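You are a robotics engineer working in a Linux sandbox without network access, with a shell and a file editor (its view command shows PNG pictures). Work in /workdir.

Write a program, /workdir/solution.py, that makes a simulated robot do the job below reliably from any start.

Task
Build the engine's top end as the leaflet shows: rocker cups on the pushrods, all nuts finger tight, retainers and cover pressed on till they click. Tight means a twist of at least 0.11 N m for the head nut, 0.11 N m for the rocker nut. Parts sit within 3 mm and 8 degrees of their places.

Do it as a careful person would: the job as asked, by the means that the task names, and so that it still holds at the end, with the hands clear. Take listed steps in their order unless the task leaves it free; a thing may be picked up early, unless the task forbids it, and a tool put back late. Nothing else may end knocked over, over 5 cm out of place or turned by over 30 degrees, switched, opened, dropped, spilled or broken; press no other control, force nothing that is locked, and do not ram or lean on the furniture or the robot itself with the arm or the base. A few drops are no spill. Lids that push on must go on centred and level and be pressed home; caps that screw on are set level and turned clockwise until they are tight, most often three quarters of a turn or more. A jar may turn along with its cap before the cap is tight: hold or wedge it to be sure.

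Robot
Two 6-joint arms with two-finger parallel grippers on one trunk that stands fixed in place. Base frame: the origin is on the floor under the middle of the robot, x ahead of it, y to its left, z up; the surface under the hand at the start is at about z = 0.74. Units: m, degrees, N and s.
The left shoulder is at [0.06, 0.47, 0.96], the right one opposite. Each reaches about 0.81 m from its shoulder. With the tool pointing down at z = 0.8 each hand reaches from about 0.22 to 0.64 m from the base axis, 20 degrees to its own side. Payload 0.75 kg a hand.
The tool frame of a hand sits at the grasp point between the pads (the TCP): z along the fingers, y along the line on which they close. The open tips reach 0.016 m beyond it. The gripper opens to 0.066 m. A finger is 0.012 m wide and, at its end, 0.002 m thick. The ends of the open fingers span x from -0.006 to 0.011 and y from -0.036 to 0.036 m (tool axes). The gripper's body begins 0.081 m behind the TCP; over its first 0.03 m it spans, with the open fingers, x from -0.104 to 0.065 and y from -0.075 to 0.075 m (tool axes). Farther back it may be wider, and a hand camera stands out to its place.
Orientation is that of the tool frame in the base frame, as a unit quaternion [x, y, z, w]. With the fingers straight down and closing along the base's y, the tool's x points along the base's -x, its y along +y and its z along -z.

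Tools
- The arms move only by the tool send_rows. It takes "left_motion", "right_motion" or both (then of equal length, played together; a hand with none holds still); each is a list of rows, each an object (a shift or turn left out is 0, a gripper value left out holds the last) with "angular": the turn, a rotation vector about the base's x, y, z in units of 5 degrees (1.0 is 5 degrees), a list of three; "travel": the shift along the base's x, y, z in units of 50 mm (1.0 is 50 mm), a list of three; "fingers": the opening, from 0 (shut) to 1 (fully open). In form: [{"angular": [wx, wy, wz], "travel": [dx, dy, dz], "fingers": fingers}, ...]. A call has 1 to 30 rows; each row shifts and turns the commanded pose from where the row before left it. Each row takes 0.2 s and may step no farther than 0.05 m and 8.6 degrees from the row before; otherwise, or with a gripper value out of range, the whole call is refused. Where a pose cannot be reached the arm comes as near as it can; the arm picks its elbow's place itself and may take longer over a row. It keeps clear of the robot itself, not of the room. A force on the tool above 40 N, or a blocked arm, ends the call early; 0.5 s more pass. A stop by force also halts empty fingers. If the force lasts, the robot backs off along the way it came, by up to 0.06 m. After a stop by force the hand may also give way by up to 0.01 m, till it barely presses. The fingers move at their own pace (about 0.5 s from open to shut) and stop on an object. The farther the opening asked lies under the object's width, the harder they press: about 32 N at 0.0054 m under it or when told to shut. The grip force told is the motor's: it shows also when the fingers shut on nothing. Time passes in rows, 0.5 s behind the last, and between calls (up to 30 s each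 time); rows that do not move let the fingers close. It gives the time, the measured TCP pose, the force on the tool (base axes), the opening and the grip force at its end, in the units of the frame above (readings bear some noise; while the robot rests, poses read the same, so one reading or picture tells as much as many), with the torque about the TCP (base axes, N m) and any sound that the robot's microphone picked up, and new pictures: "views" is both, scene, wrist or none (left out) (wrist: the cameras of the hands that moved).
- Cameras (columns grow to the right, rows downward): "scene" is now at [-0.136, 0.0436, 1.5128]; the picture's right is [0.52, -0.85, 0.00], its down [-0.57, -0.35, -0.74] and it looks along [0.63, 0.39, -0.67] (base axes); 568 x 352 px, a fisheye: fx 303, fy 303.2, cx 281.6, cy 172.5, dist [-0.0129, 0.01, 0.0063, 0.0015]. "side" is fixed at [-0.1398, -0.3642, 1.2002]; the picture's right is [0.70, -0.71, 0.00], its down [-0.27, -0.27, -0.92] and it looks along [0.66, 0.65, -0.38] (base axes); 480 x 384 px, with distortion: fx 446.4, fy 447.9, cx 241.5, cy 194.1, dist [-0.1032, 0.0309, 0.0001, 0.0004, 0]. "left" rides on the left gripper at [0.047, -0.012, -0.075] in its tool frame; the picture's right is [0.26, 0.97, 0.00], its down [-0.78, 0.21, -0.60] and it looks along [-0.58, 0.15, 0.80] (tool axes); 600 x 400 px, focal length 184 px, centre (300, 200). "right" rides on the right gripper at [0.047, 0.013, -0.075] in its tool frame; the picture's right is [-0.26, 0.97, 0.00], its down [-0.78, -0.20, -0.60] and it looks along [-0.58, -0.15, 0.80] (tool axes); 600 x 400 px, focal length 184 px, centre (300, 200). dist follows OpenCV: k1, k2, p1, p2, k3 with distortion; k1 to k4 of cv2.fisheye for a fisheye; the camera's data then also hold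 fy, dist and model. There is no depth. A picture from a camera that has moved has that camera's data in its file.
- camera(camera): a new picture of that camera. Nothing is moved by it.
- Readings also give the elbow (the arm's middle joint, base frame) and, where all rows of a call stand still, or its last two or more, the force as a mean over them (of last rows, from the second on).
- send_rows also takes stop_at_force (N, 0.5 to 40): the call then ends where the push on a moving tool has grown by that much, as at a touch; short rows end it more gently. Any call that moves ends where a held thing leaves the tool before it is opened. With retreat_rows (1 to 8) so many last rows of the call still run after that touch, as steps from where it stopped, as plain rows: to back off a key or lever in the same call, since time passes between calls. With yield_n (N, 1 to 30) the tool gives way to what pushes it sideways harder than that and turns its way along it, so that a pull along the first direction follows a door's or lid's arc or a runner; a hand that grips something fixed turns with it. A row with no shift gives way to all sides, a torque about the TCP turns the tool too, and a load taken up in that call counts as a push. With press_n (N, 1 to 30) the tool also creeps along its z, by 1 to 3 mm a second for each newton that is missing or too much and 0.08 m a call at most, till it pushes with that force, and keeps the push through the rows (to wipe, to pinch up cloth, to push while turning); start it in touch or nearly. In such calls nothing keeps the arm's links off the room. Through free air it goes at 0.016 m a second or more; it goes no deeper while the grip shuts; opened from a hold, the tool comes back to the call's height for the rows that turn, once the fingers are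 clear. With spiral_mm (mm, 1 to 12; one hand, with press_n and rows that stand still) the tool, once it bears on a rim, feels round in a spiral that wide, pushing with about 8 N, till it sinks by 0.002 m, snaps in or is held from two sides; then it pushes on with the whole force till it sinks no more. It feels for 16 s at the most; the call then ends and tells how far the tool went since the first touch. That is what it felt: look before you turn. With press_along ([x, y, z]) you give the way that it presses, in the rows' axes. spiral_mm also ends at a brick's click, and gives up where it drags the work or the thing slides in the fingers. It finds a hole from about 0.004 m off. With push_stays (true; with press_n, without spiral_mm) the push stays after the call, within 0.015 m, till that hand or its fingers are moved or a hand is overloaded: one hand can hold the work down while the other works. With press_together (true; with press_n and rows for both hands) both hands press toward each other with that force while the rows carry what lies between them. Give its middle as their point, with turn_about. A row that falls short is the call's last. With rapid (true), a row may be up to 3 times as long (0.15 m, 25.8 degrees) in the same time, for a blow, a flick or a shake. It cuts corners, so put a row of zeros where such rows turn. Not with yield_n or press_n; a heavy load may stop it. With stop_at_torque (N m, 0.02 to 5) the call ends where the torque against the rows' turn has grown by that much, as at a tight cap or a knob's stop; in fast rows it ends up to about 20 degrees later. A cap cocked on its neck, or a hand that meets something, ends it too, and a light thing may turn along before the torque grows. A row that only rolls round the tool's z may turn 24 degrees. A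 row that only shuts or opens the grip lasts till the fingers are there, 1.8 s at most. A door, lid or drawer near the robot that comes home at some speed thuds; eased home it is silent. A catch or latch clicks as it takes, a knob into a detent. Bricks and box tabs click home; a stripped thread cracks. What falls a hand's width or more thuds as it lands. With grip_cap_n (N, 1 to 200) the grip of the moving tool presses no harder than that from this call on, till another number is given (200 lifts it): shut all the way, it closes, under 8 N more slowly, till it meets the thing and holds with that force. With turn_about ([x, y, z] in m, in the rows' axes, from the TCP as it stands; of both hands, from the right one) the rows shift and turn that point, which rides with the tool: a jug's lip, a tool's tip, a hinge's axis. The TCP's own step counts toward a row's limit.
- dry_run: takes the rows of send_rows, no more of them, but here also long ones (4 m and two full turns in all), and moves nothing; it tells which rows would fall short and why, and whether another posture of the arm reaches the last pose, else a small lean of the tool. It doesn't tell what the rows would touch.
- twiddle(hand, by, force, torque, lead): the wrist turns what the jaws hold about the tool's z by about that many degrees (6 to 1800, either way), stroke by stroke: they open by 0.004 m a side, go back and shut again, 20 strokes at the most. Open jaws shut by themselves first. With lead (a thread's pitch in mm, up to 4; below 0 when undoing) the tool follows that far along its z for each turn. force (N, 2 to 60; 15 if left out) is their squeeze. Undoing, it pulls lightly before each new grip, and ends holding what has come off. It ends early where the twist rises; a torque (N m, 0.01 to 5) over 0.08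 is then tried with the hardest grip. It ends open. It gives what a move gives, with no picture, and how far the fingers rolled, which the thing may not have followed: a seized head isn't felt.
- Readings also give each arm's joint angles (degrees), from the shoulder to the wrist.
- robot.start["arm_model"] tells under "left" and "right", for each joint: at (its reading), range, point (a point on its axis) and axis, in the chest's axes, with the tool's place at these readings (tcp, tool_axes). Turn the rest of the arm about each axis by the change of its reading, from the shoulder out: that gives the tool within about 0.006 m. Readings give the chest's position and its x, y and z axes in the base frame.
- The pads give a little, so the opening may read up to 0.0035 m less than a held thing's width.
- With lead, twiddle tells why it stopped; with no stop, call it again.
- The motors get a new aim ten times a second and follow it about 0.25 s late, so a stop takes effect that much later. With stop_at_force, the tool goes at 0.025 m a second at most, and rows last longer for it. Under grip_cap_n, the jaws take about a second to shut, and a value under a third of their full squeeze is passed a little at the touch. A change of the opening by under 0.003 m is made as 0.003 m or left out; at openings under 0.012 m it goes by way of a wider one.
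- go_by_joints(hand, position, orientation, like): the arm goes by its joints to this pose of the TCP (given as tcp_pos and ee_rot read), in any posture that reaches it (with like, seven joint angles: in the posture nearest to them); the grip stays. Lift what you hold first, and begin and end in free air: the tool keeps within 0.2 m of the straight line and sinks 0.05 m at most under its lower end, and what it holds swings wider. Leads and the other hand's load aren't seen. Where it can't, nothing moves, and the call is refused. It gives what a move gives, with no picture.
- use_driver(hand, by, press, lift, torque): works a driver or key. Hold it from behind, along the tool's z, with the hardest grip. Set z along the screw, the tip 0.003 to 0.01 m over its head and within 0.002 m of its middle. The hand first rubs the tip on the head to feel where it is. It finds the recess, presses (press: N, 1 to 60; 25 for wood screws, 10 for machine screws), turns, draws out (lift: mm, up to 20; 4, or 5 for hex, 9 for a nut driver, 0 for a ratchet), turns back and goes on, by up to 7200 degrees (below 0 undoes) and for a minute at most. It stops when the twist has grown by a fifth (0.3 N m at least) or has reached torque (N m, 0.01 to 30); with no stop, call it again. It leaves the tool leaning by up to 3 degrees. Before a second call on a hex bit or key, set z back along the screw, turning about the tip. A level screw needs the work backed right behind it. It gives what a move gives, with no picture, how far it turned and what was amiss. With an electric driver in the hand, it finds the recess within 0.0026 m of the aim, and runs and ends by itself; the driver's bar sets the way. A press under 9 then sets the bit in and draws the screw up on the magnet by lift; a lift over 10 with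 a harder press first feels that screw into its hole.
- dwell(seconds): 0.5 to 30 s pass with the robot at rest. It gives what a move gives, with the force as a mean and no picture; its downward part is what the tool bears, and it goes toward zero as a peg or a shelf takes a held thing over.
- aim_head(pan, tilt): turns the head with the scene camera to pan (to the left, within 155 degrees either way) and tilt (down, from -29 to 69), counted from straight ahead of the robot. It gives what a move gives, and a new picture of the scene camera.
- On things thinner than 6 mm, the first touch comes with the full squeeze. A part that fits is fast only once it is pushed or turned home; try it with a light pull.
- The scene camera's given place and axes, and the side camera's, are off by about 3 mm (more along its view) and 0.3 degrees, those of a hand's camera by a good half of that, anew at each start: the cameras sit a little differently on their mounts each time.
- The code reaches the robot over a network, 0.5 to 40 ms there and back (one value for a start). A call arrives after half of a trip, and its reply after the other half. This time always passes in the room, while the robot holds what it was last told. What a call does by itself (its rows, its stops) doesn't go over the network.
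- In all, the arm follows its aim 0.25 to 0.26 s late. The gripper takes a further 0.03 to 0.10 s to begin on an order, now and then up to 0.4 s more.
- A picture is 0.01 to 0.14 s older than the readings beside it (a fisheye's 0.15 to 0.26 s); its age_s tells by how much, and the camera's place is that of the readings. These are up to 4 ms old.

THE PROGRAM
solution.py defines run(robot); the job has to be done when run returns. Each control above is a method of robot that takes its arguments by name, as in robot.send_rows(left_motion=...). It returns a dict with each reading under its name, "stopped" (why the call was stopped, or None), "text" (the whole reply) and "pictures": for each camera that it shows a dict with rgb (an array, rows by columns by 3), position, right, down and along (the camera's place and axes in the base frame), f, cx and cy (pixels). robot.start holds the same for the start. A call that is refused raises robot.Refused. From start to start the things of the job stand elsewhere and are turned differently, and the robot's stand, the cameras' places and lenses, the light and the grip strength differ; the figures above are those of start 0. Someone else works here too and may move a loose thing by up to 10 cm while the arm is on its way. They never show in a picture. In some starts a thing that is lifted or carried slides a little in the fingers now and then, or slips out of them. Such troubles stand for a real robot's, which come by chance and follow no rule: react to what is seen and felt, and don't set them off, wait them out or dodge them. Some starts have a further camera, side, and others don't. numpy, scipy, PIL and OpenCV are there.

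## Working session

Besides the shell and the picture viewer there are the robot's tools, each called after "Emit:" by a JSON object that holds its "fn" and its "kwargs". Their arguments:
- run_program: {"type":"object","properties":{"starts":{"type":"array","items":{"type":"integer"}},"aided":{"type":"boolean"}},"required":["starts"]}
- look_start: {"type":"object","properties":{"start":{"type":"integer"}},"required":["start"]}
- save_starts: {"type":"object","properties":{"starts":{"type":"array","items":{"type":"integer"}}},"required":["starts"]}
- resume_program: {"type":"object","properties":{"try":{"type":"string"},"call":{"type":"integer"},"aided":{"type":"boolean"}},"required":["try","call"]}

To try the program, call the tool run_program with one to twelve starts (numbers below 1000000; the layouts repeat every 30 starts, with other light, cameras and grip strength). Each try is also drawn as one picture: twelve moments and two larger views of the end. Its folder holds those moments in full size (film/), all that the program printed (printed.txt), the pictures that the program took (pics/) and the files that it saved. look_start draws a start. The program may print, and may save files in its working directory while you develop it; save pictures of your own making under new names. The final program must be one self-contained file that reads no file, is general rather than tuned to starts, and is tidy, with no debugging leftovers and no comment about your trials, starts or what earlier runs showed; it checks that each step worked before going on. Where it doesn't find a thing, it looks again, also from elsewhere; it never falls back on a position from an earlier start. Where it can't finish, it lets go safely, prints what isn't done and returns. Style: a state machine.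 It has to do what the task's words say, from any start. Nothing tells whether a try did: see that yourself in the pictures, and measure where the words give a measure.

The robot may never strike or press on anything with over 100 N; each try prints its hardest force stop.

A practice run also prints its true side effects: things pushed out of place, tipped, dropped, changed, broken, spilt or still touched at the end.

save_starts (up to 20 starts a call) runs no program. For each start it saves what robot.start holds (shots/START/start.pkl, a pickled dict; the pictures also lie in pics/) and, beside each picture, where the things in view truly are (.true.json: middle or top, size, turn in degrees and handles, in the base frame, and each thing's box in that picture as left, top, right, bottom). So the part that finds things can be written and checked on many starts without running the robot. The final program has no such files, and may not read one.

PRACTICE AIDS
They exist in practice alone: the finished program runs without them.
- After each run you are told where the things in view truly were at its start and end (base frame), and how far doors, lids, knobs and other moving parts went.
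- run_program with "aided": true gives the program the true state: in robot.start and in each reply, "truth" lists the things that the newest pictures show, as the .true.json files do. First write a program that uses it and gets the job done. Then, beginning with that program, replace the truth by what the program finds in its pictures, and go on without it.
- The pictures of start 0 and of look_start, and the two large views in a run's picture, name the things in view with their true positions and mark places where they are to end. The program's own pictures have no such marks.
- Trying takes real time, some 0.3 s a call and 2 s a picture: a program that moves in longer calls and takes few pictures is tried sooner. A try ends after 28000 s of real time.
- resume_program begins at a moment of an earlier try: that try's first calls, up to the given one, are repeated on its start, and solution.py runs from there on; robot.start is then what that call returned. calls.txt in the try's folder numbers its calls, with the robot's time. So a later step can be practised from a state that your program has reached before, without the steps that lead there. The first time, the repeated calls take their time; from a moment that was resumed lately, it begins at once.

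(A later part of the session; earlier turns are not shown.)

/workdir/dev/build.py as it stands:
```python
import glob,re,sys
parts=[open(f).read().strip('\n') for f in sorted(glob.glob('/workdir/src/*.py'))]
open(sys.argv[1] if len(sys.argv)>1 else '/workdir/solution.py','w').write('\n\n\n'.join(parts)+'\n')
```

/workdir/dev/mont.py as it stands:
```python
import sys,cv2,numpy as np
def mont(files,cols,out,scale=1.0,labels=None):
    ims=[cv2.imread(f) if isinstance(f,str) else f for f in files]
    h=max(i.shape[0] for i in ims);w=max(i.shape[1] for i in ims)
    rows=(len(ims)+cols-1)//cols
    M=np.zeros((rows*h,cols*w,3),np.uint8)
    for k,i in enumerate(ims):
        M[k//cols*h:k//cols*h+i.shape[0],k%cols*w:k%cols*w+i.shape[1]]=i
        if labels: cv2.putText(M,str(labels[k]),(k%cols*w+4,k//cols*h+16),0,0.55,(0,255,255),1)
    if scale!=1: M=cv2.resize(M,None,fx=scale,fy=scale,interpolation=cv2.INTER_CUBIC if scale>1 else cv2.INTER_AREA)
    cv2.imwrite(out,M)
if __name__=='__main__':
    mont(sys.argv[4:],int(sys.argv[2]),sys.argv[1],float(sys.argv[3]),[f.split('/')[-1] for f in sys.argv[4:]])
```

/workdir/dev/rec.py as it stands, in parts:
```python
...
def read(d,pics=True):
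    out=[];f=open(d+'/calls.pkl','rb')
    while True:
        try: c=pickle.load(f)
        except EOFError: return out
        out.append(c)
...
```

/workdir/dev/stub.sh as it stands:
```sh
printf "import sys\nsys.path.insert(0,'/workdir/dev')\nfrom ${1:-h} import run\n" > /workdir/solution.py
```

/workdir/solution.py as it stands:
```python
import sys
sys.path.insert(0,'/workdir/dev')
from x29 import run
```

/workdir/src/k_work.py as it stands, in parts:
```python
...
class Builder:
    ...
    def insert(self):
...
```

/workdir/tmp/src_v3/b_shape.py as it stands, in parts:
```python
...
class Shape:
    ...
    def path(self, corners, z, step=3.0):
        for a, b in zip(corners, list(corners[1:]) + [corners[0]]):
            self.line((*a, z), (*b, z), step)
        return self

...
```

View /workdir/runs/083_start107/film.png

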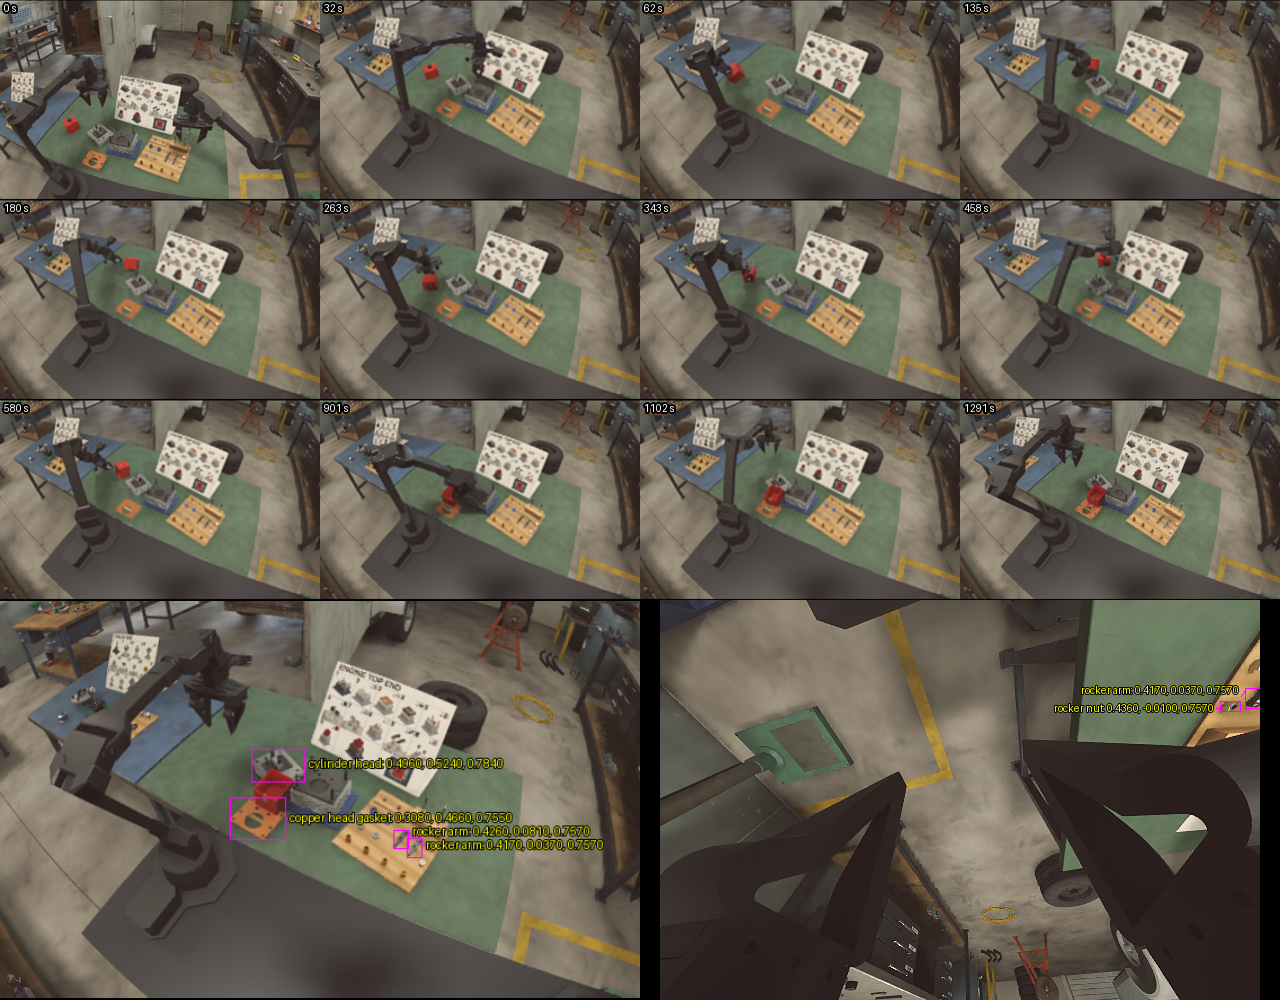

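```bash
cd /workdir; sh dev/stub.sh x30; for s in 101 104 106; do echo $s; grep -B3 -m1 'out of reach' runs/083_start$s/log.txt | cut -c1-120; done
```

```text
101
  78 t408 travel err [-1.5 -1.4 -0.4] [-0.1  0.5 -0. ] F[ 1  0 -2] gap 65.8/0N gasket:0.93 cover:0.71 head:0.70  
    found 0.76 [438.3 721.  779.4] [ 23.3 -87.8  22.6] lean 90 17s
== 78 approach cover left 1 tries 2 cpu 71
!! approach: a pose is out of reach
104
  86 t426 travel err [-0.3 -1.5 -0.7] [-0.4 -0.   0.1] F[-6 -2  0] gap 65.6/0N cover:0.66  
    found 0.78 [456.9 810.6 785.7] [  11.1 -124.2 -119.9] lean 92 28s
== 86 approach cover left 1 tries 1 cpu 48
!! approach: a pose is out of reach
106
  113 t617 travel err [ 0.7  1.2 -0.4] [ 0.7 -0.1 -0. ] F[ 0 -2  1] gap 66.0/0N block:0.70 gasket:0.94 cover:0.59 head:0
    found 0.71 [379.1 659.  785.7] [53.2 91.4 89.5] lean 91 11s
== 113 approach cover left 1 tries 4 cpu 139
!! approach: a pose is out of reach
```

Emit:
{"fn": "resume_program", "kwargs": {"try": "083_start101", "call": 78}}

```text
start 101: the program ran to its end; ended at 484 s after 19 calls; force stops 0; side effects: wj valve cover is still touched; picture: runs/084_start101/film.png
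truly, at the start (base frame, m): locating dowel middle [0.573, 0.091, 0.76], turned -106.0 degrees; locating dowel middle [0.56, 0.042, 0.76], turned -106.0 degrees; copper head gasket middle [0.355, 0.565, 0.755], turned -94.0 degrees; cylinder head middle [0.525, 0.578, 0.784], turned -75.0 degrees; valve spring middle [0.515, 0.107, 0.761], turned -106.0 degrees; engine pushrod middle [0.541, -0.025, 0.805], turned -106.0 degrees; rocker arm middle [0.459, 0.008, 0.757], turned -106.0 degrees; valve spring middle [0.502, 0.059, 0.761], turned -106.0 degrees; engine pushrod middle [0.526, -0.078, 0.805], turned -106.0 degrees; rocker arm middle [0.446, -0.035, 0.757], turned -106.0 degrees; head nut middle [0.4, 0.139, 0.761], turned -106.0 degrees; head nut middle [0.384, 0.083, 0.761], turned -106.0 degrees; head nut middle [0.369, 0.027, 0.761], turned -106.0 degrees; head nut middle [0.353, -0.029, 0.761], turned -106.0 degrees; spring retainer middle [0.458, 0.123, 0.754], turned -106.0 degrees; rocker nut middle [0.462, -0.083, 0.757], turned -106.0 degrees
truly, at the end (base frame, m): locating dowel middle [0.573, 0.091, 0.76], turned -106.0 degrees; locating dowel middle [0.56, 0.042, 0.76], turned -106.0 degrees; copper head gasket middle [0.355, 0.563, 0.755], turned -94.0 degrees; cylinder head middle [0.525, 0.578, 0.784], turned -75.0 degrees; valve spring middle [0.515, 0.107, 0.761], turned -106.0 degrees; engine pushrod middle [0.541, -0.025, 0.805], turned -106.0 degrees; rocker arm middle [0.459, 0.008, 0.757], turned -106.0 degrees; valve spring middle [0.502, 0.059, 0.761], turned -106.0 degrees; engine pushrod middle [0.526, -0.078, 0.805], turned -106.0 degrees; rocker arm middle [0.446, -0.035, 0.757], turned -106.0 degrees; head nut middle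 [0.4, 0.139, 0.761], turned -106.0 degrees; head nut middle [0.384, 0.083, 0.761], turned -106.0 degrees; head nut middle [0.369, 0.027, 0.761], turned -106.0 degrees; head nut middle [0.353, -0.029, 0.761], turned -106.0 degrees; spring retainer middle [0.458, 0.123, 0.754], turned -106.0 degrees; rocker nut middle [0.462, -0.083, 0.757], turned -106.0 degrees
resumed /workdir/runs/083_start101/ck_0078_408.50.pkl
carry 3 ['set', '0.94/0']
```

Emit:
{"fn": "resume_program", "kwargs": {"try": "083_start104", "call": 86}}

```text
start 104: the program ran to its end; ended at 776 s after 61 calls; force stops 0; side effects: wj valve cover is still touched; picture: runs/085_start104/film.png
truly, at the start (base frame, m): locating dowel middle [0.518, 0.158, 0.76], turned -89.0 degrees; locating dowel middle [0.518, 0.108, 0.76], turned -89.0 degrees; copper head gasket middle [0.383, 0.55, 0.755], turned -68.0 degrees; cylinder head middle [0.555, 0.559, 0.784], turned -97.0 degrees; valve spring middle [0.458, 0.157, 0.761], turned -89.0 degrees; engine pushrod middle [0.519, 0.038, 0.805], turned -89.0 degrees; rocker arm middle [0.431, 0.047, 0.757], turned -89.0 degrees; valve spring middle [0.458, 0.107, 0.761], turned -89.0 degrees; engine pushrod middle [0.52, -0.017, 0.805], turned -89.0 degrees; rocker arm middle [0.431, 0.002, 0.757], turned -89.0 degrees; head nut middle [0.338, 0.156, 0.761], turned -89.0 degrees; head nut middle [0.339, 0.098, 0.761], turned -89.0 degrees; head nut middle [0.339, 0.04, 0.761], turned -89.0 degrees; head nut middle [0.34, -0.018, 0.761], turned -89.0 degrees; spring retainer middle [0.398, 0.156, 0.754], turned -89.0 degrees; rocker nut middle [0.46, -0.04, 0.757], turned -89.0 degrees
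truly, at the end (base frame, m): locating dowel middle [0.518, 0.158, 0.76], turned -89.0 degrees; locating dowel middle [0.518, 0.108, 0.76], turned -89.0 degrees; copper head gasket middle [0.383, 0.55, 0.755], turned -68.0 degrees; cylinder head middle [0.555, 0.559, 0.784], turned -97.0 degrees; valve spring middle [0.458, 0.157, 0.761], turned -89.0 degrees; engine pushrod middle [0.519, 0.038, 0.805], turned -89.0 degrees; rocker arm middle [0.431, 0.047, 0.757], turned -89.0 degrees; valve spring middle [0.458, 0.107, 0.761], turned -89.0 degrees; engine pushrod middle [0.52, -0.017, 0.805], turned -89.0 degrees; rocker arm middle [0.431, 0.002, 0.757], turned -89.0 degrees; head nut middle [0.338, 0.156, 0.761], turned -89.0 degrees; head nut middle [0.339, 0.098, 0.761], turned -89.0 degrees; head nut middle [0.339, 0.04, 0.761], turned -89.0 degrees; head nut middle [0.34, -0.018, 0.761], turned -89.0 degrees; spring retainer middle [0.398, 0.156, 0.754], turned -89.0 degrees; rocker nut middle [0.46, -0.04, 0.757], turned -89.0 degrees
resumed /workdir/runs/083_start104/ck_0086_426.10.pkl
regrip: the cover has left the fingers
DROP cover at 94 t 445.1 [453.8 781.9 899. ] [   4.6 -119.8 -116.7] home [491.4 718.1 739. ] [   0.     0.1 -120.3] []
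approach: there is no way to grip the cover as it seems to lie
approach: there is no way to grip the cover as it seems to lie
carry 9 ['set', '0.39/91', '0.67/90', 'set', '-', '0.54/91', '0.67/87', '0.31/88', '0.44/90', '0.23/155', '0.36/90', '0.22/87', '0.28/90', '0.22/170', '0.21/178', '0.35/88', '0.23/153', '0.35/86', '0.73/89', '0.36/90', '0.78/91', 'set', '0.85/1']
```

Emit:
{"fn": "resume_program", "kwargs": {"try": "083_start106", "call": 113}}

```text
start 106: the program ran to its end; ended at 691 s after 21 calls; force stops 0; side effects: wj valve cover is still touched; picture: runs/086_start106/film.png
truly, at the start (base frame, m): locating dowel middle [0.559, 0.13, 0.76], turned -105.0 degrees; locating dowel middle [0.546, 0.082, 0.76], turned -105.0 degrees; copper head gasket middle [0.305, 0.578, 0.755], turned -102.0 degrees; cylinder head middle [0.511, 0.569, 0.784], turned -99.0 degrees; valve spring middle [0.501, 0.145, 0.761], turned -105.0 degrees; engine pushrod middle [0.529, 0.014, 0.805], turned -105.0 degrees; rocker arm middle [0.446, 0.046, 0.757], turned -105.0 degrees; valve spring middle [0.488, 0.097, 0.761], turned -105.0 degrees; engine pushrod middle [0.515, -0.039, 0.805], turned -105.0 degrees; rocker arm middle [0.435, 0.002, 0.757], turned -105.0 degrees; head nut middle [0.385, 0.175, 0.761], turned -105.0 degrees; head nut middle [0.37, 0.119, 0.761], turned -105.0 degrees; head nut middle [0.355, 0.063, 0.761], turned -105.0 degrees; head nut middle [0.341, 0.007, 0.761], turned -105.0 degrees; spring retainer middle [0.443, 0.16, 0.754], turned -105.0 degrees; rocker nut middle [0.451, -0.046, 0.757], turned -105.0 degrees
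truly, at the end (base frame, m): locating dowel middle [0.559, 0.13, 0.76], turned -105.0 degrees; locating dowel middle [0.546, 0.082, 0.76], turned -105.0 degrees; copper head gasket middle [0.303, 0.575, 0.755], turned -102.0 degrees; cylinder head middle [0.511, 0.569, 0.784], turned -100.0 degrees; valve spring middle [0.501, 0.145, 0.761], turned -105.0 degrees; engine pushrod middle [0.529, 0.014, 0.805], turned -105.0 degrees; rocker arm middle [0.446, 0.046, 0.757], turned -105.0 degrees; valve spring middle [0.488, 0.097, 0.761], turned -105.0 degrees; engine pushrod middle [0.515, -0.039, 0.805], turned -105.0 degrees; rocker arm middle [0.435, 0.002, 0.757], turned -105.0 degrees; head nut middle [0.385, 0.175, 0.761], turned -105.0 degrees; head nut middle [0.37, 0.119, 0.761], turned -105.0 degrees; head nut middle [0.355, 0.063, 0.761], turned -105.0 degrees; head nut middle [0.341, 0.007, 0.761], turned -105.0 degrees; spring retainer middle [0.443, 0.16, 0.754], turned -105.0 degrees; rocker nut middle [0.451, -0.046, 0.757], turned -105.0 degrees
resumed /workdir/runs/083_start106/ck_0113_616.90.pkl
carry 5 ['set', '0.91/0']
```

```bash
cd /workdir; python3 dev/build.py; cp solution.py tmp/solution_v4.py; rm -rf tmp/src_v4; cp -r src tmp/src_v4; python3 -c "import ast;ast.parse(open('solution.py').read())"; wc -l solution.py; head -40 solution.py; grep -n -i -E "truth|open\(|pickle|imwrite|debug|trial|\bstarts?\b.*[0-9]{2}|TODO|sys\.|os\." solution.py | cut -c1-160; grep -n "print(" solution.py | cut -c1-140; awk 'length>140' solution.py | wc -l
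```

```text
2561 solution.py
"""Builds the engine's top end with the left arm, part by part in the leaflet's order.

The head's camera finds the block, the tray and the big parts. From then on each picture of the hand's camera is matched
against the edges of all known things, and one filter keeps track of their poses and of the errors of the arm's readings.
Builder, at the end of the file, is the state machine:

    survey > next > approach > grasp > lift > carry > insert [> press] > release > check > next ... > finish > report
                                                    > start_nut > screw ... > tighten > check

A step that goes wrong leads to recover, search, regrip or find_block, and in the last resort to give_up.
"""
import copy
import itertools
import math

import cv2
import numpy as np
from scipy.spatial import cKDTree
from scipy.spatial.transform import Rotation

# ------------------------------------------------------------------ poses (mm, radians)

DEG = math.pi / 180
UP = np.array([0.0, 0.0, 1.0])
norm = np.linalg.norm


def unit(v):
    return np.asarray(v, float) / (norm(v) + 1e-12)


def spin(vector):
    return cv2.Rodrigues(np.asarray(vector, float))[0]


def spin_vector(matrix):
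    return Rotation.from_matrix(matrix).as_rotvec()


def swing(a, b, most=math.pi):
774:        chest = frame(np.array(start["chest position"]) * 1000)
1005:        tool = frame(np.array(start["left_tcp_pos"]) * 1000, Rotation.from_quat(start["left_ee_rot"]).as_matrix())
1194:        trials = [(guess @ frame(-drop * self.pose(thing)[2, :3]), slide, 0.13) for drop in drops]
1195:        trials += [(guess @ pivot @ frame(axes=spin((0, angle * DEG, 0))) @ inverse(pivot), swing, 0.22) for angle in angles]
1197:        for start, motions, margin in trials:
2034:            print(f"{self.state}: {trouble}")
2185:            print(f"approach: there is no way to grip the {kind.name} as it seems to lie")
2550:            print("Not done: nothing has been fitted.")
2552:            print("Not done:", ", ".join(job.kind.name for job in self.jobs))
2554:            print("The top end is built.")
7
```

Emit:
{"fn": "run_program", "kwargs": {"starts": [178,179,180,181,182,183,184,185,186,187,188,189]}}

```text
start 178: the program ran to its end; ended at 1579 s after 703 calls; force stops 0; side effects: none; picture: runs/087_start178/film.png
truly, at the start (base frame, m): locating dowel middle [0.571, 0.106, 0.76], turned -114.0 degrees; locating dowel middle [0.55, 0.061, 0.76], turned -114.0 degrees; copper head gasket middle [0.307, 0.458, 0.755], turned -85.0 degrees; cylinder head middle [0.537, 0.531, 0.784], turned -74.0 degrees; valve spring middle [0.516, 0.131, 0.761], turned -114.0 degrees; engine pushrod middle [0.522, -0.003, 0.805], turned -114.0 degrees; rocker arm middle [0.445, 0.042, 0.757], turned -114.0 degrees; valve spring middle [0.496, 0.085, 0.761], turned -114.0 degrees; engine pushrod middle [0.5, -0.054, 0.805], turned -114.0 degrees; rocker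 arm middle [0.427, 0.001, 0.757], turned -114.0 degrees; head nut middle [0.406, 0.179, 0.761], turned -114.0 degrees; head nut middle [0.383, 0.127, 0.761], turned -114.0 degrees; head nut middle [0.359, 0.074, 0.761], turned -114.0 degrees; head nut middle [0.336, 0.021, 0.761], turned -114.0 degrees; spring retainer middle [0.461, 0.155, 0.754], turned -114.0 degrees; rocker nut middle [0.436, -0.049, 0.757], turned -114.0 degrees
truly, at the end (base frame, m): locating dowel middle [0.445, 0.394, 0.824], turned -91.0 degrees; locating dowel middle [0.445, 0.286, 0.824], turned -80.0 degrees; copper head gasket middle [0.456, 0.341, 0.823], turned -90.0 degrees; cylinder head middle [0.452, 0.339, 0.868], turned -90.0 degrees; valve spring middle [0.432, 0.36, 0.871], turned -69.0 degrees; engine pushrod middle [0.481, 0.36, 0.841], turned -69.0 degrees; rocker arm middle [0.458, 0.36, 0.9], turned -93.0 degrees; valve spring middle [0.432, 0.318, 0.871], turned -72.0 degrees; engine pushrod middle [0.482, 0.318, 0.841], turned 162.0 degrees; rocker arm middle [0.457, 0.318, 0.9], turned -91.0 degrees; head nut middle [0.412, 0.394, 0.865], turned -34.0 degrees; head nut middle [0.498, 0.286, 0.865], turned -93.0 degrees; head nut middle [0.412, 0.286, 0.865], turned -114.0 degrees; head nut middle [0.498, 0.394, 0.865], turned -84.0 degrees; spring retainer middle [0.432, 0.36, 0.886], turned -86.0 degrees; rocker nut middle [0.456, 0.318, 0.912], turned -100.0 degrees
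carry: the head has left the fingers
start_nut: the head nut does not sit on its stud
The top end is built.

start 179: the program ran to its end; ended at 1364 s after 574 calls; force stops 0; side effects: none; picture: runs/087_start179/film.png
truly, at the start (base frame, m): locating dowel middle [0.544, 0.058, 0.76], turned -116.0 degrees; copper head gasket middle [0.306, 0.553, 0.755], turned -100.0 degrees; cylinder head middle [0.537, 0.537, 0.784], turned -96.0 degrees; valve spring middle [0.513, 0.13, 0.761], turned -116.0 degrees; engine pushrod middle [0.513, -0.004, 0.805], turned -116.0 degrees; rocker arm middle [0.439, 0.044, 0.757], turned -116.0 degrees; valve spring middle [0.491, 0.085, 0.761], turned -116.0 degrees; engine pushrod middle [0.489, -0.054, 0.805], turned -116.0 degrees; rocker arm middle [0.419, 0.003, 0.757], turned -116.0 degrees; head nut middle [0.405, 0.183, 0.761], turned -116.0 degrees; head nut middle [0.379, 0.131, 0.761], turned -116.0 degrees; head nut middle [0.354, 0.079, 0.761], turned -116.0 degrees; head nut middle [0.328, 0.027, 0.761], turned -116.0 degrees; spring retainer middle [0.459, 0.156, 0.754], turned -116.0 degrees; rocker nut middle [0.426, -0.047, 0.757], turned -116.0 degrees; spring retainer middle [0.437, 0.112, 0.754], turned -116.0 degrees
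truly, at the end (base frame, m): locating dowel middle [0.445, 0.286, 0.824], turned -80.0 degrees; copper head gasket middle [0.454, 0.339, 0.823], turned -90.0 degrees; cylinder head middle [0.452, 0.34, 0.868], turned -90.0 degrees; valve spring middle [0.432, 0.36, 0.871], turned -70.0 degrees; engine pushrod middle [0.482, 0.361, 0.841], turned -70.0 degrees; rocker arm middle [0.457, 0.361, 0.9], turned -91.0 degrees; valve spring middle [0.432, 0.319, 0.871], turned -71.0 degrees; engine pushrod middle [0.481, 0.319, 0.841], turned -70.0 degrees; rocker arm middle [0.457, 0.319, 0.9], turned -90.0 degrees; head nut middle [0.412, 0.394, 0.865], turned -151.0 degrees; head nut middle [0.498, 0.286, 0.865], turned -93.0 degrees; head nut middle [0.412, 0.286, 0.865], turned -112.0 degrees; head nut middle [0.498, 0.394, 0.865], turned -85.0 degrees; spring retainer middle [0.432, 0.361, 0.886], turned -95.0 degrees; rocker nut middle [0.456, 0.319, 0.912], turned -102.0 degrees; spring retainer middle [0.432, 0.319, 0.886], turned -91.0 degrees
The top end is built.

start 180: the program ran to its end; ended at 1414 s after 598 calls; force stops 0; side effects: none; picture: runs/087_start180/film.png
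truly, at the start (base frame, m): copper head gasket middle [0.355, 0.532, 0.755], turned -76.0 degrees; cylinder head middle [0.53, 0.536, 0.784], turned -76.0 degrees; valve spring middle [0.51, 0.11, 0.761], turned -111.0 degrees; engine pushrod middle [0.522, -0.023, 0.805], turned -111.0 degrees; rocker arm middle [0.444, 0.018, 0.757], turned -111.0 degrees; valve spring middle [0.492, 0.064, 0.761], turned -111.0 degrees; engine pushrod middle [0.503, -0.075, 0.805], turned -111.0 degrees; rocker arm middle [0.427, -0.024, 0.757], turned -111.0 degrees; head nut middle [0.398, 0.153, 0.761], turned -111.0 degrees; head nut middle [0.377, 0.099, 0.761], turned -111.0 degrees; head nut middle [0.356, 0.045, 0.761], turned -111.0 degrees; head nut middle [0.335, -0.009, 0.761], turned -111.0 degrees; spring retainer middle [0.454, 0.132, 0.754], turned -111.0 degrees; rocker nut middle [0.439, -0.074, 0.757], turned -111.0 degrees; spring retainer middle [0.436, 0.085, 0.754], turned -111.0 degrees; rocker nut middle [0.383, -0.052, 0.757], turned -111.0 degrees
truly, at the end (base frame, m): locating dowel middle [0.445, 0.286, 0.824], turned -57.0 degrees; copper head gasket middle [0.456, 0.34, 0.823], turned -90.0 degrees; cylinder head middle [0.45, 0.339, 0.868], turned -90.0 degrees; valve spring middle [0.431, 0.36, 0.871], turned -90.0 degrees; engine pushrod middle [0.481, 0.36, 0.841], turned -56.0 degrees; rocker arm middle [0.456, 0.36, 0.9], turned -91.0 degrees; valve spring middle [0.431, 0.318, 0.871], turned -72.0 degrees; engine pushrod middle [0.481, 0.319, 0.841], turned 171.0 degrees; rocker arm middle [0.456, 0.318, 0.9], turned -92.0 degrees; head nut middle [0.412, 0.394, 0.865], turned -85.0 degrees; head nut middle [0.498, 0.286, 0.865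], turned -94.0 degrees; head nut middle [0.412, 0.286, 0.865], turned -111.0 degrees; head nut middle [0.498, 0.394, 0.865], turned -84.0 degrees; spring retainer middle [0.43, 0.36, 0.886], turned -88.0 degrees; rocker nut middle [0.454, 0.318, 0.912], turned -102.0 degrees; spring retainer middle [0.43, 0.318, 0.886], turned -95.0 degrees
The top end is built.

start 181: the program ran to its end; ended at 1469 s after 623 calls; force stops 0; side effects: none; picture: runs/087_start181/film.png
truly, at the start (base frame, m): locating dowel middle [0.576, 0.067, 0.76], turned -116.0 degrees; locating dowel middle [0.554, 0.022, 0.76], turned -116.0 degrees; copper head gasket middle [0.357, 0.589, 0.755], turned -86.0 degrees; cylinder head middle [0.526, 0.541, 0.784], turned -101.0 degrees; valve spring middle [0.522, 0.093, 0.761], turned -116.0 degrees; engine pushrod middle [0.523, -0.041, 0.805], turned -116.0 degrees; rocker arm middle [0.448, 0.007, 0.757], turned -116.0 degrees; valve spring middle [0.5, 0.049, 0.761], turned -116.0 degrees; engine pushrod middle [0.499, -0.09, 0.805], turned -116.0 degrees; rocker arm middle [0.429, -0.034, 0.757], turned -116.0 degrees; head nut middle [0.414, 0.146, 0.761], turned -116.0 degrees; head nut middle [0.389, 0.094, 0.761], turned -116.0 degrees; head nut middle [0.363, 0.042, 0.761], turned -116.0 degrees; head nut middle [0.338, -0.01, 0.761], turned -116.0 degrees; spring retainer middle [0.468, 0.12, 0.754], turned -116.0 degrees; rocker nut middle [0.436, -0.084, 0.757], turned -116.0 degrees
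truly, at the end (base frame, m): locating dowel middle [0.445, 0.394, 0.824], turned -80.0 degrees; locating dowel middle [0.445, 0.286, 0.824], turned -72.0 degrees; copper head gasket middle [0.455, 0.34, 0.823], turned -90.0 degrees; cylinder head middle [0.451, 0.339, 0.868], turned -90.0 degrees; valve spring middle [0.431, 0.36, 0.871], turned -90.0 degrees; engine pushrod middle [0.482, 0.36, 0.841], turned 159.0 degrees; rocker arm middle [0.456, 0.36, 0.9], turned -91.0 degrees; valve spring middle [0.43, 0.318, 0.871], turned -91.0 degrees; engine pushrod middle [0.481, 0.318, 0.841], turned 161.0 degrees; rocker arm middle [0.456, 0.318, 0.9], turned -91.0 degrees; head nut middle [0.412, 0.394, 0.865], turned -97.0 degrees; head nut middle [0.498, 0.286, 0.865], turned -92.0 degrees; head nut middle [0.412, 0.286, 0.865], turned -111.0 degrees; head nut middle [0.498, 0.394, 0.865], turned -91.0 degrees; spring retainer middle [0.431, 0.36, 0.886], turned -95.0 degrees; rocker nut middle [0.455, 0.318, 0.912], turned -104.0 degrees
The top end is built.

start 182: the program ran to its end; ended at 1502 s after 626 calls; force stops 0; side effects: none; picture: runs/087_start182/film.png
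truly, at the start (base frame, m): locating dowel middle [0.512, 0.155, 0.76], turned -108.0 degrees; locating dowel middle [0.496, 0.108, 0.76], turned -108.0 degrees; copper head gasket middle [0.33, 0.576, 0.755], turned -113.0 degrees; cylinder head middle [0.505, 0.534, 0.784], turned -65.0 degrees; valve spring middle [0.455, 0.174, 0.761], turned -108.0 degrees; engine pushrod middle [0.474, 0.041, 0.805], turned -108.0 degrees; rocker arm middle [0.394, 0.078, 0.757], turned -108.0 degrees; valve spring middle [0.439, 0.127, 0.761], turned -108.0 degrees; engine pushrod middle [0.457, -0.011, 0.805], turned -108.0 degrees; rocker arm middle [0.38, 0.036, 0.757], turned -108.0 degrees; head nut middle [0.341, 0.211, 0.761], turned -108.0 degrees; head nut middle [0.323, 0.156, 0.761], turned -108.0 degrees; head nut middle [0.305, 0.101, 0.761], turned -108.0 degrees; head nut middle [0.287, 0.046, 0.761], turned -108.0 degrees; spring retainer middle [0.398, 0.193, 0.754], turned -108.0 degrees; rocker nut middle [0.393, -0.013, 0.757], turned -108.0 degrees
truly, at the end (base frame, m): locating dowel middle [0.445, 0.394, 0.824], turned -81.0 degrees; locating dowel middle [0.445, 0.286, 0.824], turned -54.0 degrees; copper head gasket middle [0.455, 0.34, 0.823], turned -90.0 degrees; cylinder head middle [0.45, 0.34, 0.868], turned -90.0 degrees; valve spring middle [0.431, 0.361, 0.871], turned -119.0 degrees; engine pushrod middle [0.48, 0.362, 0.841], turned -60.0 degrees; rocker arm middle [0.456, 0.361, 0.9], turned -91.0 degrees; valve spring middle [0.43, 0.319, 0.871], turned -80.0 degrees; engine pushrod middle [0.48, 0.318, 0.841], turned -59.0 degrees; rocker arm middle [0.457, 0.319, 0.9], turned -91.0 degrees; head nut middle [0.412, 0.394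, 0.865], turned -30.0 degrees; head nut middle [0.498, 0.286, 0.865], turned -108.0 degrees; head nut middle [0.412, 0.286, 0.865], turned -111.0 degrees; head nut middle [0.498, 0.394, 0.865], turned -104.0 degrees; spring retainer middle [0.43, 0.361, 0.886], turned -172.0 degrees; rocker nut middle [0.454, 0.319, 0.912], turned -101.0 degrees
approach: there is no way to grip the head as it seems to lie
insert: the retainer has swung round in the fingers
The top end is built.

start 183: the program ran to its end; ended at 1386 s after 580 calls; force stops 0; side effects: none; picture: runs/087_start183/film.png
truly, at the start (base frame, m): locating dowel middle [0.547, 0.152, 0.76], turned -83.0 degrees; locating dowel middle [0.553, 0.103, 0.76], turned -83.0 degrees; copper head gasket middle [0.433, 0.564, 0.755], turned -105.0 degrees; cylinder head middle [0.593, 0.566, 0.784], turned -87.0 degrees; valve spring middle [0.487, 0.145, 0.761], turned -83.0 degrees; engine pushrod middle [0.561, 0.033, 0.805], turned -83.0 degrees; rocker arm middle [0.473, 0.033, 0.757], turned -83.0 degrees; valve spring middle [0.493, 0.095, 0.761], turned -83.0 degrees; engine pushrod middle [0.568, -0.021, 0.805], turned -83.0 degrees; rocker arm middle [0.478, -0.012, 0.757], turned -83.0 degrees; head nut middle [0.368, 0.131, 0.761], turned -83.0 degrees; head nut middle [0.375, 0.073, 0.761], turned -83.0 degrees; head nut middle [0.382, 0.016, 0.761], turned -83.0 degrees; head nut middle [0.389, -0.042, 0.761], turned -83.0 degrees; spring retainer middle [0.428, 0.138, 0.754], turned -83.0 degrees; rocker nut middle [0.511, -0.05, 0.757], turned -83.0 degrees
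truly, at the end (base frame, m): locating dowel middle [0.495, 0.394, 0.824], turned -70.0 degrees; locating dowel middle [0.495, 0.286, 0.824], turned -60.0 degrees; copper head gasket middle [0.504, 0.341, 0.823], turned -90.0 degrees; cylinder head middle [0.501, 0.34, 0.868], turned -90.0 degrees; valve spring middle [0.481, 0.361, 0.871], turned -60.0 degrees; engine pushrod middle [0.532, 0.361, 0.841], turned -51.0 degrees; rocker arm middle [0.506, 0.361, 0.9], turned -91.0 degrees; valve spring middle [0.481, 0.318, 0.871], turned -59.0 degrees; engine pushrod middle [0.532, 0.32, 0.841], turned -161.0 degrees; rocker arm middle [0.508, 0.319, 0.9], turned -91.0 degrees; head nut middle [0.462, 0.394, 0.865], turned -92.0 degrees; head nut middle [0.548, 0.286, 0.865], turned -92.0 degrees; head nut middle [0.462, 0.286, 0.865], turned -49.0 degrees; head nut middle [0.548, 0.394, 0.865], turned -26.0 degrees; spring retainer middle [0.481, 0.361, 0.886], turned -50.0 degrees; rocker nut middle [0.505, 0.319, 0.912], turned -123.0 degrees
The top end is built.

start 184: the program ran to its end; ended at 1407 s after 612 calls; force stops 0; side effects: none; picture: runs/087_start184/film.png
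truly, at the start (base frame, m): locating dowel middle [0.513, 0.194, 0.76], turned -93.0 degrees; locating dowel middle [0.51, 0.144, 0.76], turned -93.0 degrees; copper head gasket middle [0.322, 0.485, 0.755], turned -121.0 degrees; cylinder head middle [0.529, 0.512, 0.784], turned -83.0 degrees; valve spring middle [0.453, 0.197, 0.761], turned -93.0 degrees; engine pushrod middle [0.507, 0.075, 0.805], turned -93.0 degrees; rocker arm middle [0.419, 0.089, 0.757], turned -93.0 degrees; valve spring middle [0.45, 0.147, 0.761], turned -93.0 degrees; engine pushrod middle [0.504, 0.02, 0.805], turned -93.0 degrees; rocker arm middle [0.417, 0.044, 0.757], turned -93.0 degrees; head nut middle [0.333, 0.204, 0.761], turned -93.0 degrees; head nut middle [0.33, 0.146, 0.761], turned -93.0 degrees; head nut middle [0.327, 0.088, 0.761], turned -93.0 degrees; head nut middle [0.324, 0.03, 0.761], turned -93.0 degrees; spring retainer middle [0.393, 0.2, 0.754], turned -93.0 degrees; rocker nut middle [0.443, 0.001, 0.757], turned -93.0 degrees
truly, at the end (base frame, m): locating dowel middle [0.445, 0.394, 0.824], turned -120.0 degrees; locating dowel middle [0.445, 0.286, 0.824], turned -50.0 degrees; copper head gasket middle [0.455, 0.34, 0.823], turned -90.0 degrees; cylinder head middle [0.452, 0.34, 0.868], turned -90.0 degrees; valve spring middle [0.432, 0.36, 0.871], turned -125.0 degrees; engine pushrod middle [0.482, 0.361, 0.841], turned -60.0 degrees; rocker arm middle [0.457, 0.361, 0.9], turned -92.0 degrees; valve spring middle [0.431, 0.318, 0.871], turned -60.0 degrees; engine pushrod middle [0.482, 0.318, 0.841], turned -51.0 degrees; rocker arm middle [0.457, 0.318, 0.9], turned -92.0 degrees; head nut middle [0.412, 0.394, 0.865], turned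 -90.0 degrees; head nut middle [0.498, 0.286, 0.865], turned -90.0 degrees; head nut middle [0.412, 0.286, 0.865], turned -108.0 degrees; head nut middle [0.498, 0.394, 0.865], turned -89.0 degrees; spring retainer middle [0.432, 0.361, 0.886], turned -163.0 degrees; rocker nut middle [0.455, 0.318, 0.912], turned -105.0 degrees
insert: the retainer has swung round in the fingers
The top end is built.

start 185: the program ran to its end; ended at 1461 s after 645 calls; force stops 0; side effects: none; picture: runs/087_start185/film.png
truly, at the start (base frame, m): locating dowel middle [0.536, 0.134, 0.76], turned -110.0 degrees; locating dowel middle [0.519, 0.087, 0.76], turned -110.0 degrees; copper head gasket middle [0.295, 0.498, 0.755], turned -93.0 degrees; cylinder head middle [0.499, 0.54, 0.784], turned -83.0 degrees; valve spring middle [0.479, 0.154, 0.761], turned -110.0 degrees; engine pushrod middle [0.495, 0.021, 0.805], turned -110.0 degrees; rocker arm middle [0.415, 0.06, 0.757], turned -110.0 degrees; valve spring middle [0.462, 0.107, 0.761], turned -110.0 degrees; engine pushrod middle [0.477, -0.031, 0.805], turned -110.0 degrees; rocker arm middle [0.4, 0.018, 0.757], turned -110.0 degrees; head nut middle [0.366, 0.194, 0.761], turned -110.0 degrees; head nut middle [0.346, 0.14, 0.761], turned -110.0 degrees; head nut middle [0.327, 0.085, 0.761], turned -110.0 degrees; head nut middle [0.307, 0.031, 0.761], turned -110.0 degrees; spring retainer middle [0.423, 0.174, 0.754], turned -110.0 degrees; rocker nut middle [0.413, -0.031, 0.757], turned -110.0 degrees
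truly, at the end (base frame, m): locating dowel middle [0.445, 0.394, 0.824], turned -79.0 degrees; locating dowel middle [0.445, 0.286, 0.824], turned -53.0 degrees; copper head gasket middle [0.455, 0.341, 0.823], turned -90.0 degrees; cylinder head middle [0.45, 0.34, 0.868], turned -89.0 degrees; valve spring middle [0.431, 0.361, 0.871], turned -69.0 degrees; engine pushrod middle [0.481, 0.362, 0.841], turned -58.0 degrees; rocker arm middle [0.457, 0.361, 0.9], turned -90.0 degrees; valve spring middle [0.43, 0.319, 0.871], turned -78.0 degrees; engine pushrod middle [0.48, 0.319, 0.841], turned -58.0 degrees; rocker arm middle [0.456, 0.319, 0.9], turned -90.0 degrees; head nut middle [0.412, 0.394, 0.865], turned -42.0 degrees; head nut middle [0.498, 0.286, 0.865], turned -100.0 degrees; head nut middle [0.412, 0.286, 0.865], turned -115.0 degrees; head nut middle [0.498, 0.394, 0.865], turned -86.0 degrees; spring retainer middle [0.43, 0.361, 0.886], turned -56.0 degrees; rocker nut middle [0.455, 0.319, 0.912], turned -101.0 degrees
The top end is built.

start 186: the program ran to its end; ended at 1381 s after 585 calls; force stops 0; side effects: none; picture: runs/087_start186/film.png
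truly, at the start (base frame, m): locating dowel middle [0.557, 0.115, 0.76], turned -110.0 degrees; locating dowel middle [0.541, 0.068, 0.76], turned -110.0 degrees; copper head gasket middle [0.325, 0.543, 0.755], turned -105.0 degrees; cylinder head middle [0.494, 0.54, 0.784], turned -111.0 degrees; valve spring middle [0.501, 0.135, 0.761], turned -110.0 degrees; engine pushrod middle [0.517, 0.002, 0.805], turned -110.0 degrees; rocker arm middle [0.438, 0.041, 0.757], turned -110.0 degrees; valve spring middle [0.484, 0.088, 0.761], turned -110.0 degrees; engine pushrod middle [0.499, -0.05, 0.805], turned -110.0 degrees; rocker arm middle [0.423, -0.001, 0.757], turned -110.0 degrees; head nut middle [0.388, 0.175, 0.761], turned -110.0 degrees; head nut middle [0.368, 0.121, 0.761], turned -110.0 degrees; head nut middle [0.349, 0.066, 0.761], turned -110.0 degrees; head nut middle [0.33, 0.011, 0.761], turned -110.0 degrees; spring retainer middle [0.444, 0.155, 0.754], turned -110.0 degrees; rocker nut middle [0.435, -0.05, 0.757], turned -110.0 degrees
truly, at the end (base frame, m): locating dowel middle [0.445, 0.394, 0.824], turned -80.0 degrees; locating dowel middle [0.445, 0.286, 0.824], turned -80.0 degrees; copper head gasket middle [0.456, 0.339, 0.823], turned -90.0 degrees; cylinder head middle [0.451, 0.339, 0.868], turned -90.0 degrees; valve spring middle [0.43, 0.36, 0.871], turned -88.0 degrees; engine pushrod middle [0.481, 0.36, 0.841], turned -58.0 degrees; rocker arm middle [0.456, 0.36, 0.9], turned -90.0 degrees; valve spring middle [0.431, 0.317, 0.871], turned -80.0 degrees; engine pushrod middle [0.481, 0.318, 0.841], turned -60.0 degrees; rocker arm middle [0.456, 0.318, 0.9], turned -90.0 degrees; head nut middle [0.412, 0.394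, 0.865], turned -28.0 degrees; head nut middle [0.498, 0.286, 0.865], turned -92.0 degrees; head nut middle [0.412, 0.286, 0.865], turned -112.0 degrees; head nut middle [0.498, 0.394, 0.865], turned -87.0 degrees; spring retainer middle [0.43, 0.36, 0.886], turned -89.0 degrees; rocker nut middle [0.455, 0.318, 0.912], turned -101.0 degrees
The top end is built.

start 187: the program ran to its end; ended at 1400 s after 610 calls; force stops 0; side effects: none; picture: runs/087_start187/film.png
truly, at the start (base frame, m): locating dowel middle [0.533, 0.158, 0.76], turned -99.0 degrees; locating dowel middle [0.526, 0.109, 0.76], turned -99.0 degrees; copper head gasket middle [0.311, 0.476, 0.755], turned -107.0 degrees; cylinder head middle [0.518, 0.572, 0.784], turned -63.0 degrees; valve spring middle [0.474, 0.167, 0.761], turned -99.0 degrees; engine pushrod middle [0.515, 0.039, 0.805], turned -99.0 degrees; rocker arm middle [0.43, 0.063, 0.757], turned -99.0 degrees; valve spring middle [0.467, 0.118, 0.761], turned -99.0 degrees; engine pushrod middle [0.507, -0.015, 0.805], turned -99.0 degrees; rocker arm middle [0.423, 0.018, 0.757], turned -99.0 degrees; head nut middle [0.355, 0.185, 0.761], turned -99.0 degrees; head nut middle [0.347, 0.128, 0.761], turned -99.0 degrees; head nut middle [0.338, 0.07, 0.761], turned -99.0 degrees; head nut middle [0.329, 0.013, 0.761], turned -99.0 degrees; spring retainer middle [0.415, 0.176, 0.754], turned -99.0 degrees; rocker nut middle [0.444, -0.028, 0.757], turned -99.0 degrees
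truly, at the end (base frame, m): locating dowel middle [0.445, 0.394, 0.824], turned -68.0 degrees; locating dowel middle [0.445, 0.286, 0.824], turned -52.0 degrees; copper head gasket middle [0.455, 0.34, 0.823], turned -90.0 degrees; cylinder head middle [0.452, 0.339, 0.868], turned -90.0 degrees; valve spring middle [0.433, 0.36, 0.871], turned -101.0 degrees; engine pushrod middle [0.481, 0.361, 0.841], turned -50.0 degrees; rocker arm middle [0.457, 0.36, 0.9], turned -92.0 degrees; valve spring middle [0.431, 0.318, 0.871], turned -70.0 degrees; engine pushrod middle [0.482, 0.318, 0.841], turned -50.0 degrees; rocker arm middle [0.457, 0.318, 0.9], turned -91.0 degrees; head nut middle [0.412, 0.394, 0.865], turned -89.0 degrees; head nut middle [0.498, 0.286, 0.865], turned -95.0 degrees; head nut middle [0.412, 0.286, 0.865], turned -110.0 degrees; head nut middle [0.498, 0.394, 0.865], turned -85.0 degrees; spring retainer middle [0.432, 0.36, 0.886], turned -128.0 degrees; rocker nut middle [0.455, 0.318, 0.912], turned -102.0 degrees
The top end is built.

start 188: the program ran to its end; ended at 1379 s after 567 calls; force stops 0; side effects: none; picture: runs/087_start188/film.png
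truly, at the start (base frame, m): locating dowel middle [0.486, 0.192, 0.76], turned -79.0 degrees; locating dowel middle [0.495, 0.143, 0.76], turned -79.0 degrees; copper head gasket middle [0.299, 0.494, 0.755], turned -81.0 degrees; cylinder head middle [0.51, 0.551, 0.784], turned -122.0 degrees; valve spring middle [0.427, 0.18, 0.761], turned -79.0 degrees; engine pushrod middle [0.508, 0.074, 0.805], turned -79.0 degrees; rocker arm middle [0.42, 0.067, 0.757], turned -79.0 degrees; valve spring middle [0.436, 0.131, 0.761], turned -79.0 degrees; engine pushrod middle [0.519, 0.02, 0.805], turned -79.0 degrees; rocker arm middle [0.428, 0.023, 0.757], turned -79.0 degrees; head nut middle [0.309, 0.158, 0.761], turned -79.0 degrees; head nut middle [0.32, 0.101, 0.761], turned -79.0 degrees; head nut middle [0.331, 0.044, 0.761], turned -79.0 degrees; head nut middle [0.342, -0.013, 0.761], turned -79.0 degrees; spring retainer middle [0.368, 0.169, 0.754], turned -79.0 degrees; rocker nut middle [0.464, -0.013, 0.757], turned -79.0 degrees
truly, at the end (base frame, m): locating dowel middle [0.445, 0.394, 0.824], turned -70.0 degrees; locating dowel middle [0.445, 0.286, 0.824], turned -37.0 degrees; copper head gasket middle [0.456, 0.34, 0.823], turned -90.0 degrees; cylinder head middle [0.452, 0.339, 0.868], turned -90.0 degrees; valve spring middle [0.432, 0.361, 0.871], turned -90.0 degrees; engine pushrod middle [0.481, 0.36, 0.841], turned -36.0 degrees; rocker arm middle [0.457, 0.361, 0.9], turned -91.0 degrees; valve spring middle [0.432, 0.318, 0.871], turned -50.0 degrees; engine pushrod middle [0.482, 0.318, 0.841], turned -38.0 degrees; rocker arm middle [0.457, 0.318, 0.9], turned -91.0 degrees; head nut middle [0.412, 0.394, 0.865], turned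 -88.0 degrees; head nut middle [0.498, 0.286, 0.865], turned -31.0 degrees; head nut middle [0.412, 0.286, 0.865], turned -37.0 degrees; head nut middle [0.498, 0.394, 0.865], turned -26.0 degrees; spring retainer middle [0.432, 0.361, 0.886], turned -57.0 degrees; rocker nut middle [0.456, 0.318, 0.912], turned -101.0 degrees
carry: the rocker has left the fingers
The top end is built.

start 189: the program ran to its end; ended at 1376 s after 566 calls; force stops 0; side effects: none; picture: runs/087_start189/film.png
truly, at the start (base frame, m): copper head gasket middle [0.337, 0.532, 0.755], turned -55.0 degrees; cylinder head middle [0.524, 0.567, 0.784], turned -90.0 degrees; valve spring middle [0.441, 0.19, 0.761], turned -94.0 degrees; engine pushrod middle [0.492, 0.066, 0.805], turned -94.0 degrees; rocker arm middle [0.405, 0.082, 0.757], turned -94.0 degrees; valve spring middle [0.437, 0.14, 0.761], turned -94.0 degrees; engine pushrod middle [0.488, 0.011, 0.805], turned -94.0 degrees; rocker arm middle [0.401, 0.037, 0.757], turned -94.0 degrees; head nut middle [0.321, 0.198, 0.761], turned -94.0 degrees; head nut middle [0.317, 0.14, 0.761], turned -94.0 degrees; head nut middle [0.313, 0.083, 0.761], turned -94.0 degrees; head nut middle [0.309, 0.025, 0.761], turned -94.0 degrees; spring retainer middle [0.381, 0.194, 0.754], turned -94.0 degrees; rocker nut middle [0.427, -0.007, 0.757], turned -94.0 degrees; spring retainer middle [0.377, 0.144, 0.754], turned -94.0 degrees; rocker nut middle [0.367, -0.003, 0.757], turned -94.0 degrees
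truly, at the end (base frame, m): locating dowel middle [0.445, 0.286, 0.824], turned -39.0 degrees; copper head gasket middle [0.454, 0.339, 0.823], turned -90.0 degrees; cylinder head middle [0.451, 0.34, 0.868], turned -90.0 degrees; valve spring middle [0.431, 0.361, 0.871], turned -19.0 degrees; engine pushrod middle [0.482, 0.361, 0.841], turned -50.0 degrees; rocker arm middle [0.457, 0.361, 0.9], turned -91.0 degrees; valve spring middle [0.432, 0.318, 0.871], turned -58.0 degrees; engine pushrod middle [0.481, 0.32, 0.841], turned -50.0 degrees; rocker arm middle [0.457, 0.319, 0.9], turned -91.0 degrees; head nut middle [0.412, 0.394, 0.865], turned -93.0 degrees; head nut middle [0.498, 0.286, 0.865], turned -92.0 degrees; head nut middle [0.412, 0.286, 0.865], turned -107.0 degrees; head nut middle [0.498, 0.394, 0.865], turned -88.0 degrees; spring retainer middle [0.431, 0.361, 0.886], turned 12.0 degrees; rocker nut middle [0.455, 0.319, 0.912], turned -105.0 degrees; spring retainer middle [0.431, 0.319, 0.886], turned -69.0 degrees
The top end is built.
```

```bash
cd /workdir; python3 - <<'E'
import sys,glob,cv2; sys.path.insert(0,'dev')
from mont import mont
ds=sorted(glob.glob('runs/087_start*'))
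mont([cv2.imread(d+'/film.png')[660:900,110:430] for d in ds],4,'tmp/m.png',1,[d[-3:] for d in ds])
E
ls runs/087_start182; ls runs/087_start182/film; for d in runs/087_start*; do echo $d $(grep -c -i click $d/calls.txt) $(wc -l < $d/printed.txt); done; cmp solution.py tmp/solution_v4.py && echo same
```

```text
calls.txt
film
film.png
pics
printed.txt
solution.py
00_0s.png
01_51s.png
02_106s.png
03_154s.png
04_236s.png
05_370s.png
06_514s.png
07_794s.png
08_927s.png
09_1084s.png
10_1339s.png
11_1502s.png
runs/087_start178 0 3
runs/087_start179 0 1
runs/087_start180 0 1
runs/087_start181 0 1
runs/087_start182 0 3
runs/087_start183 0 1
runs/087_start184 0 2
runs/087_start185 0 1
runs/087_start186 0 1
runs/087_start187 0 1
runs/087_start188 0 2
runs/087_start189 0 1
same
```

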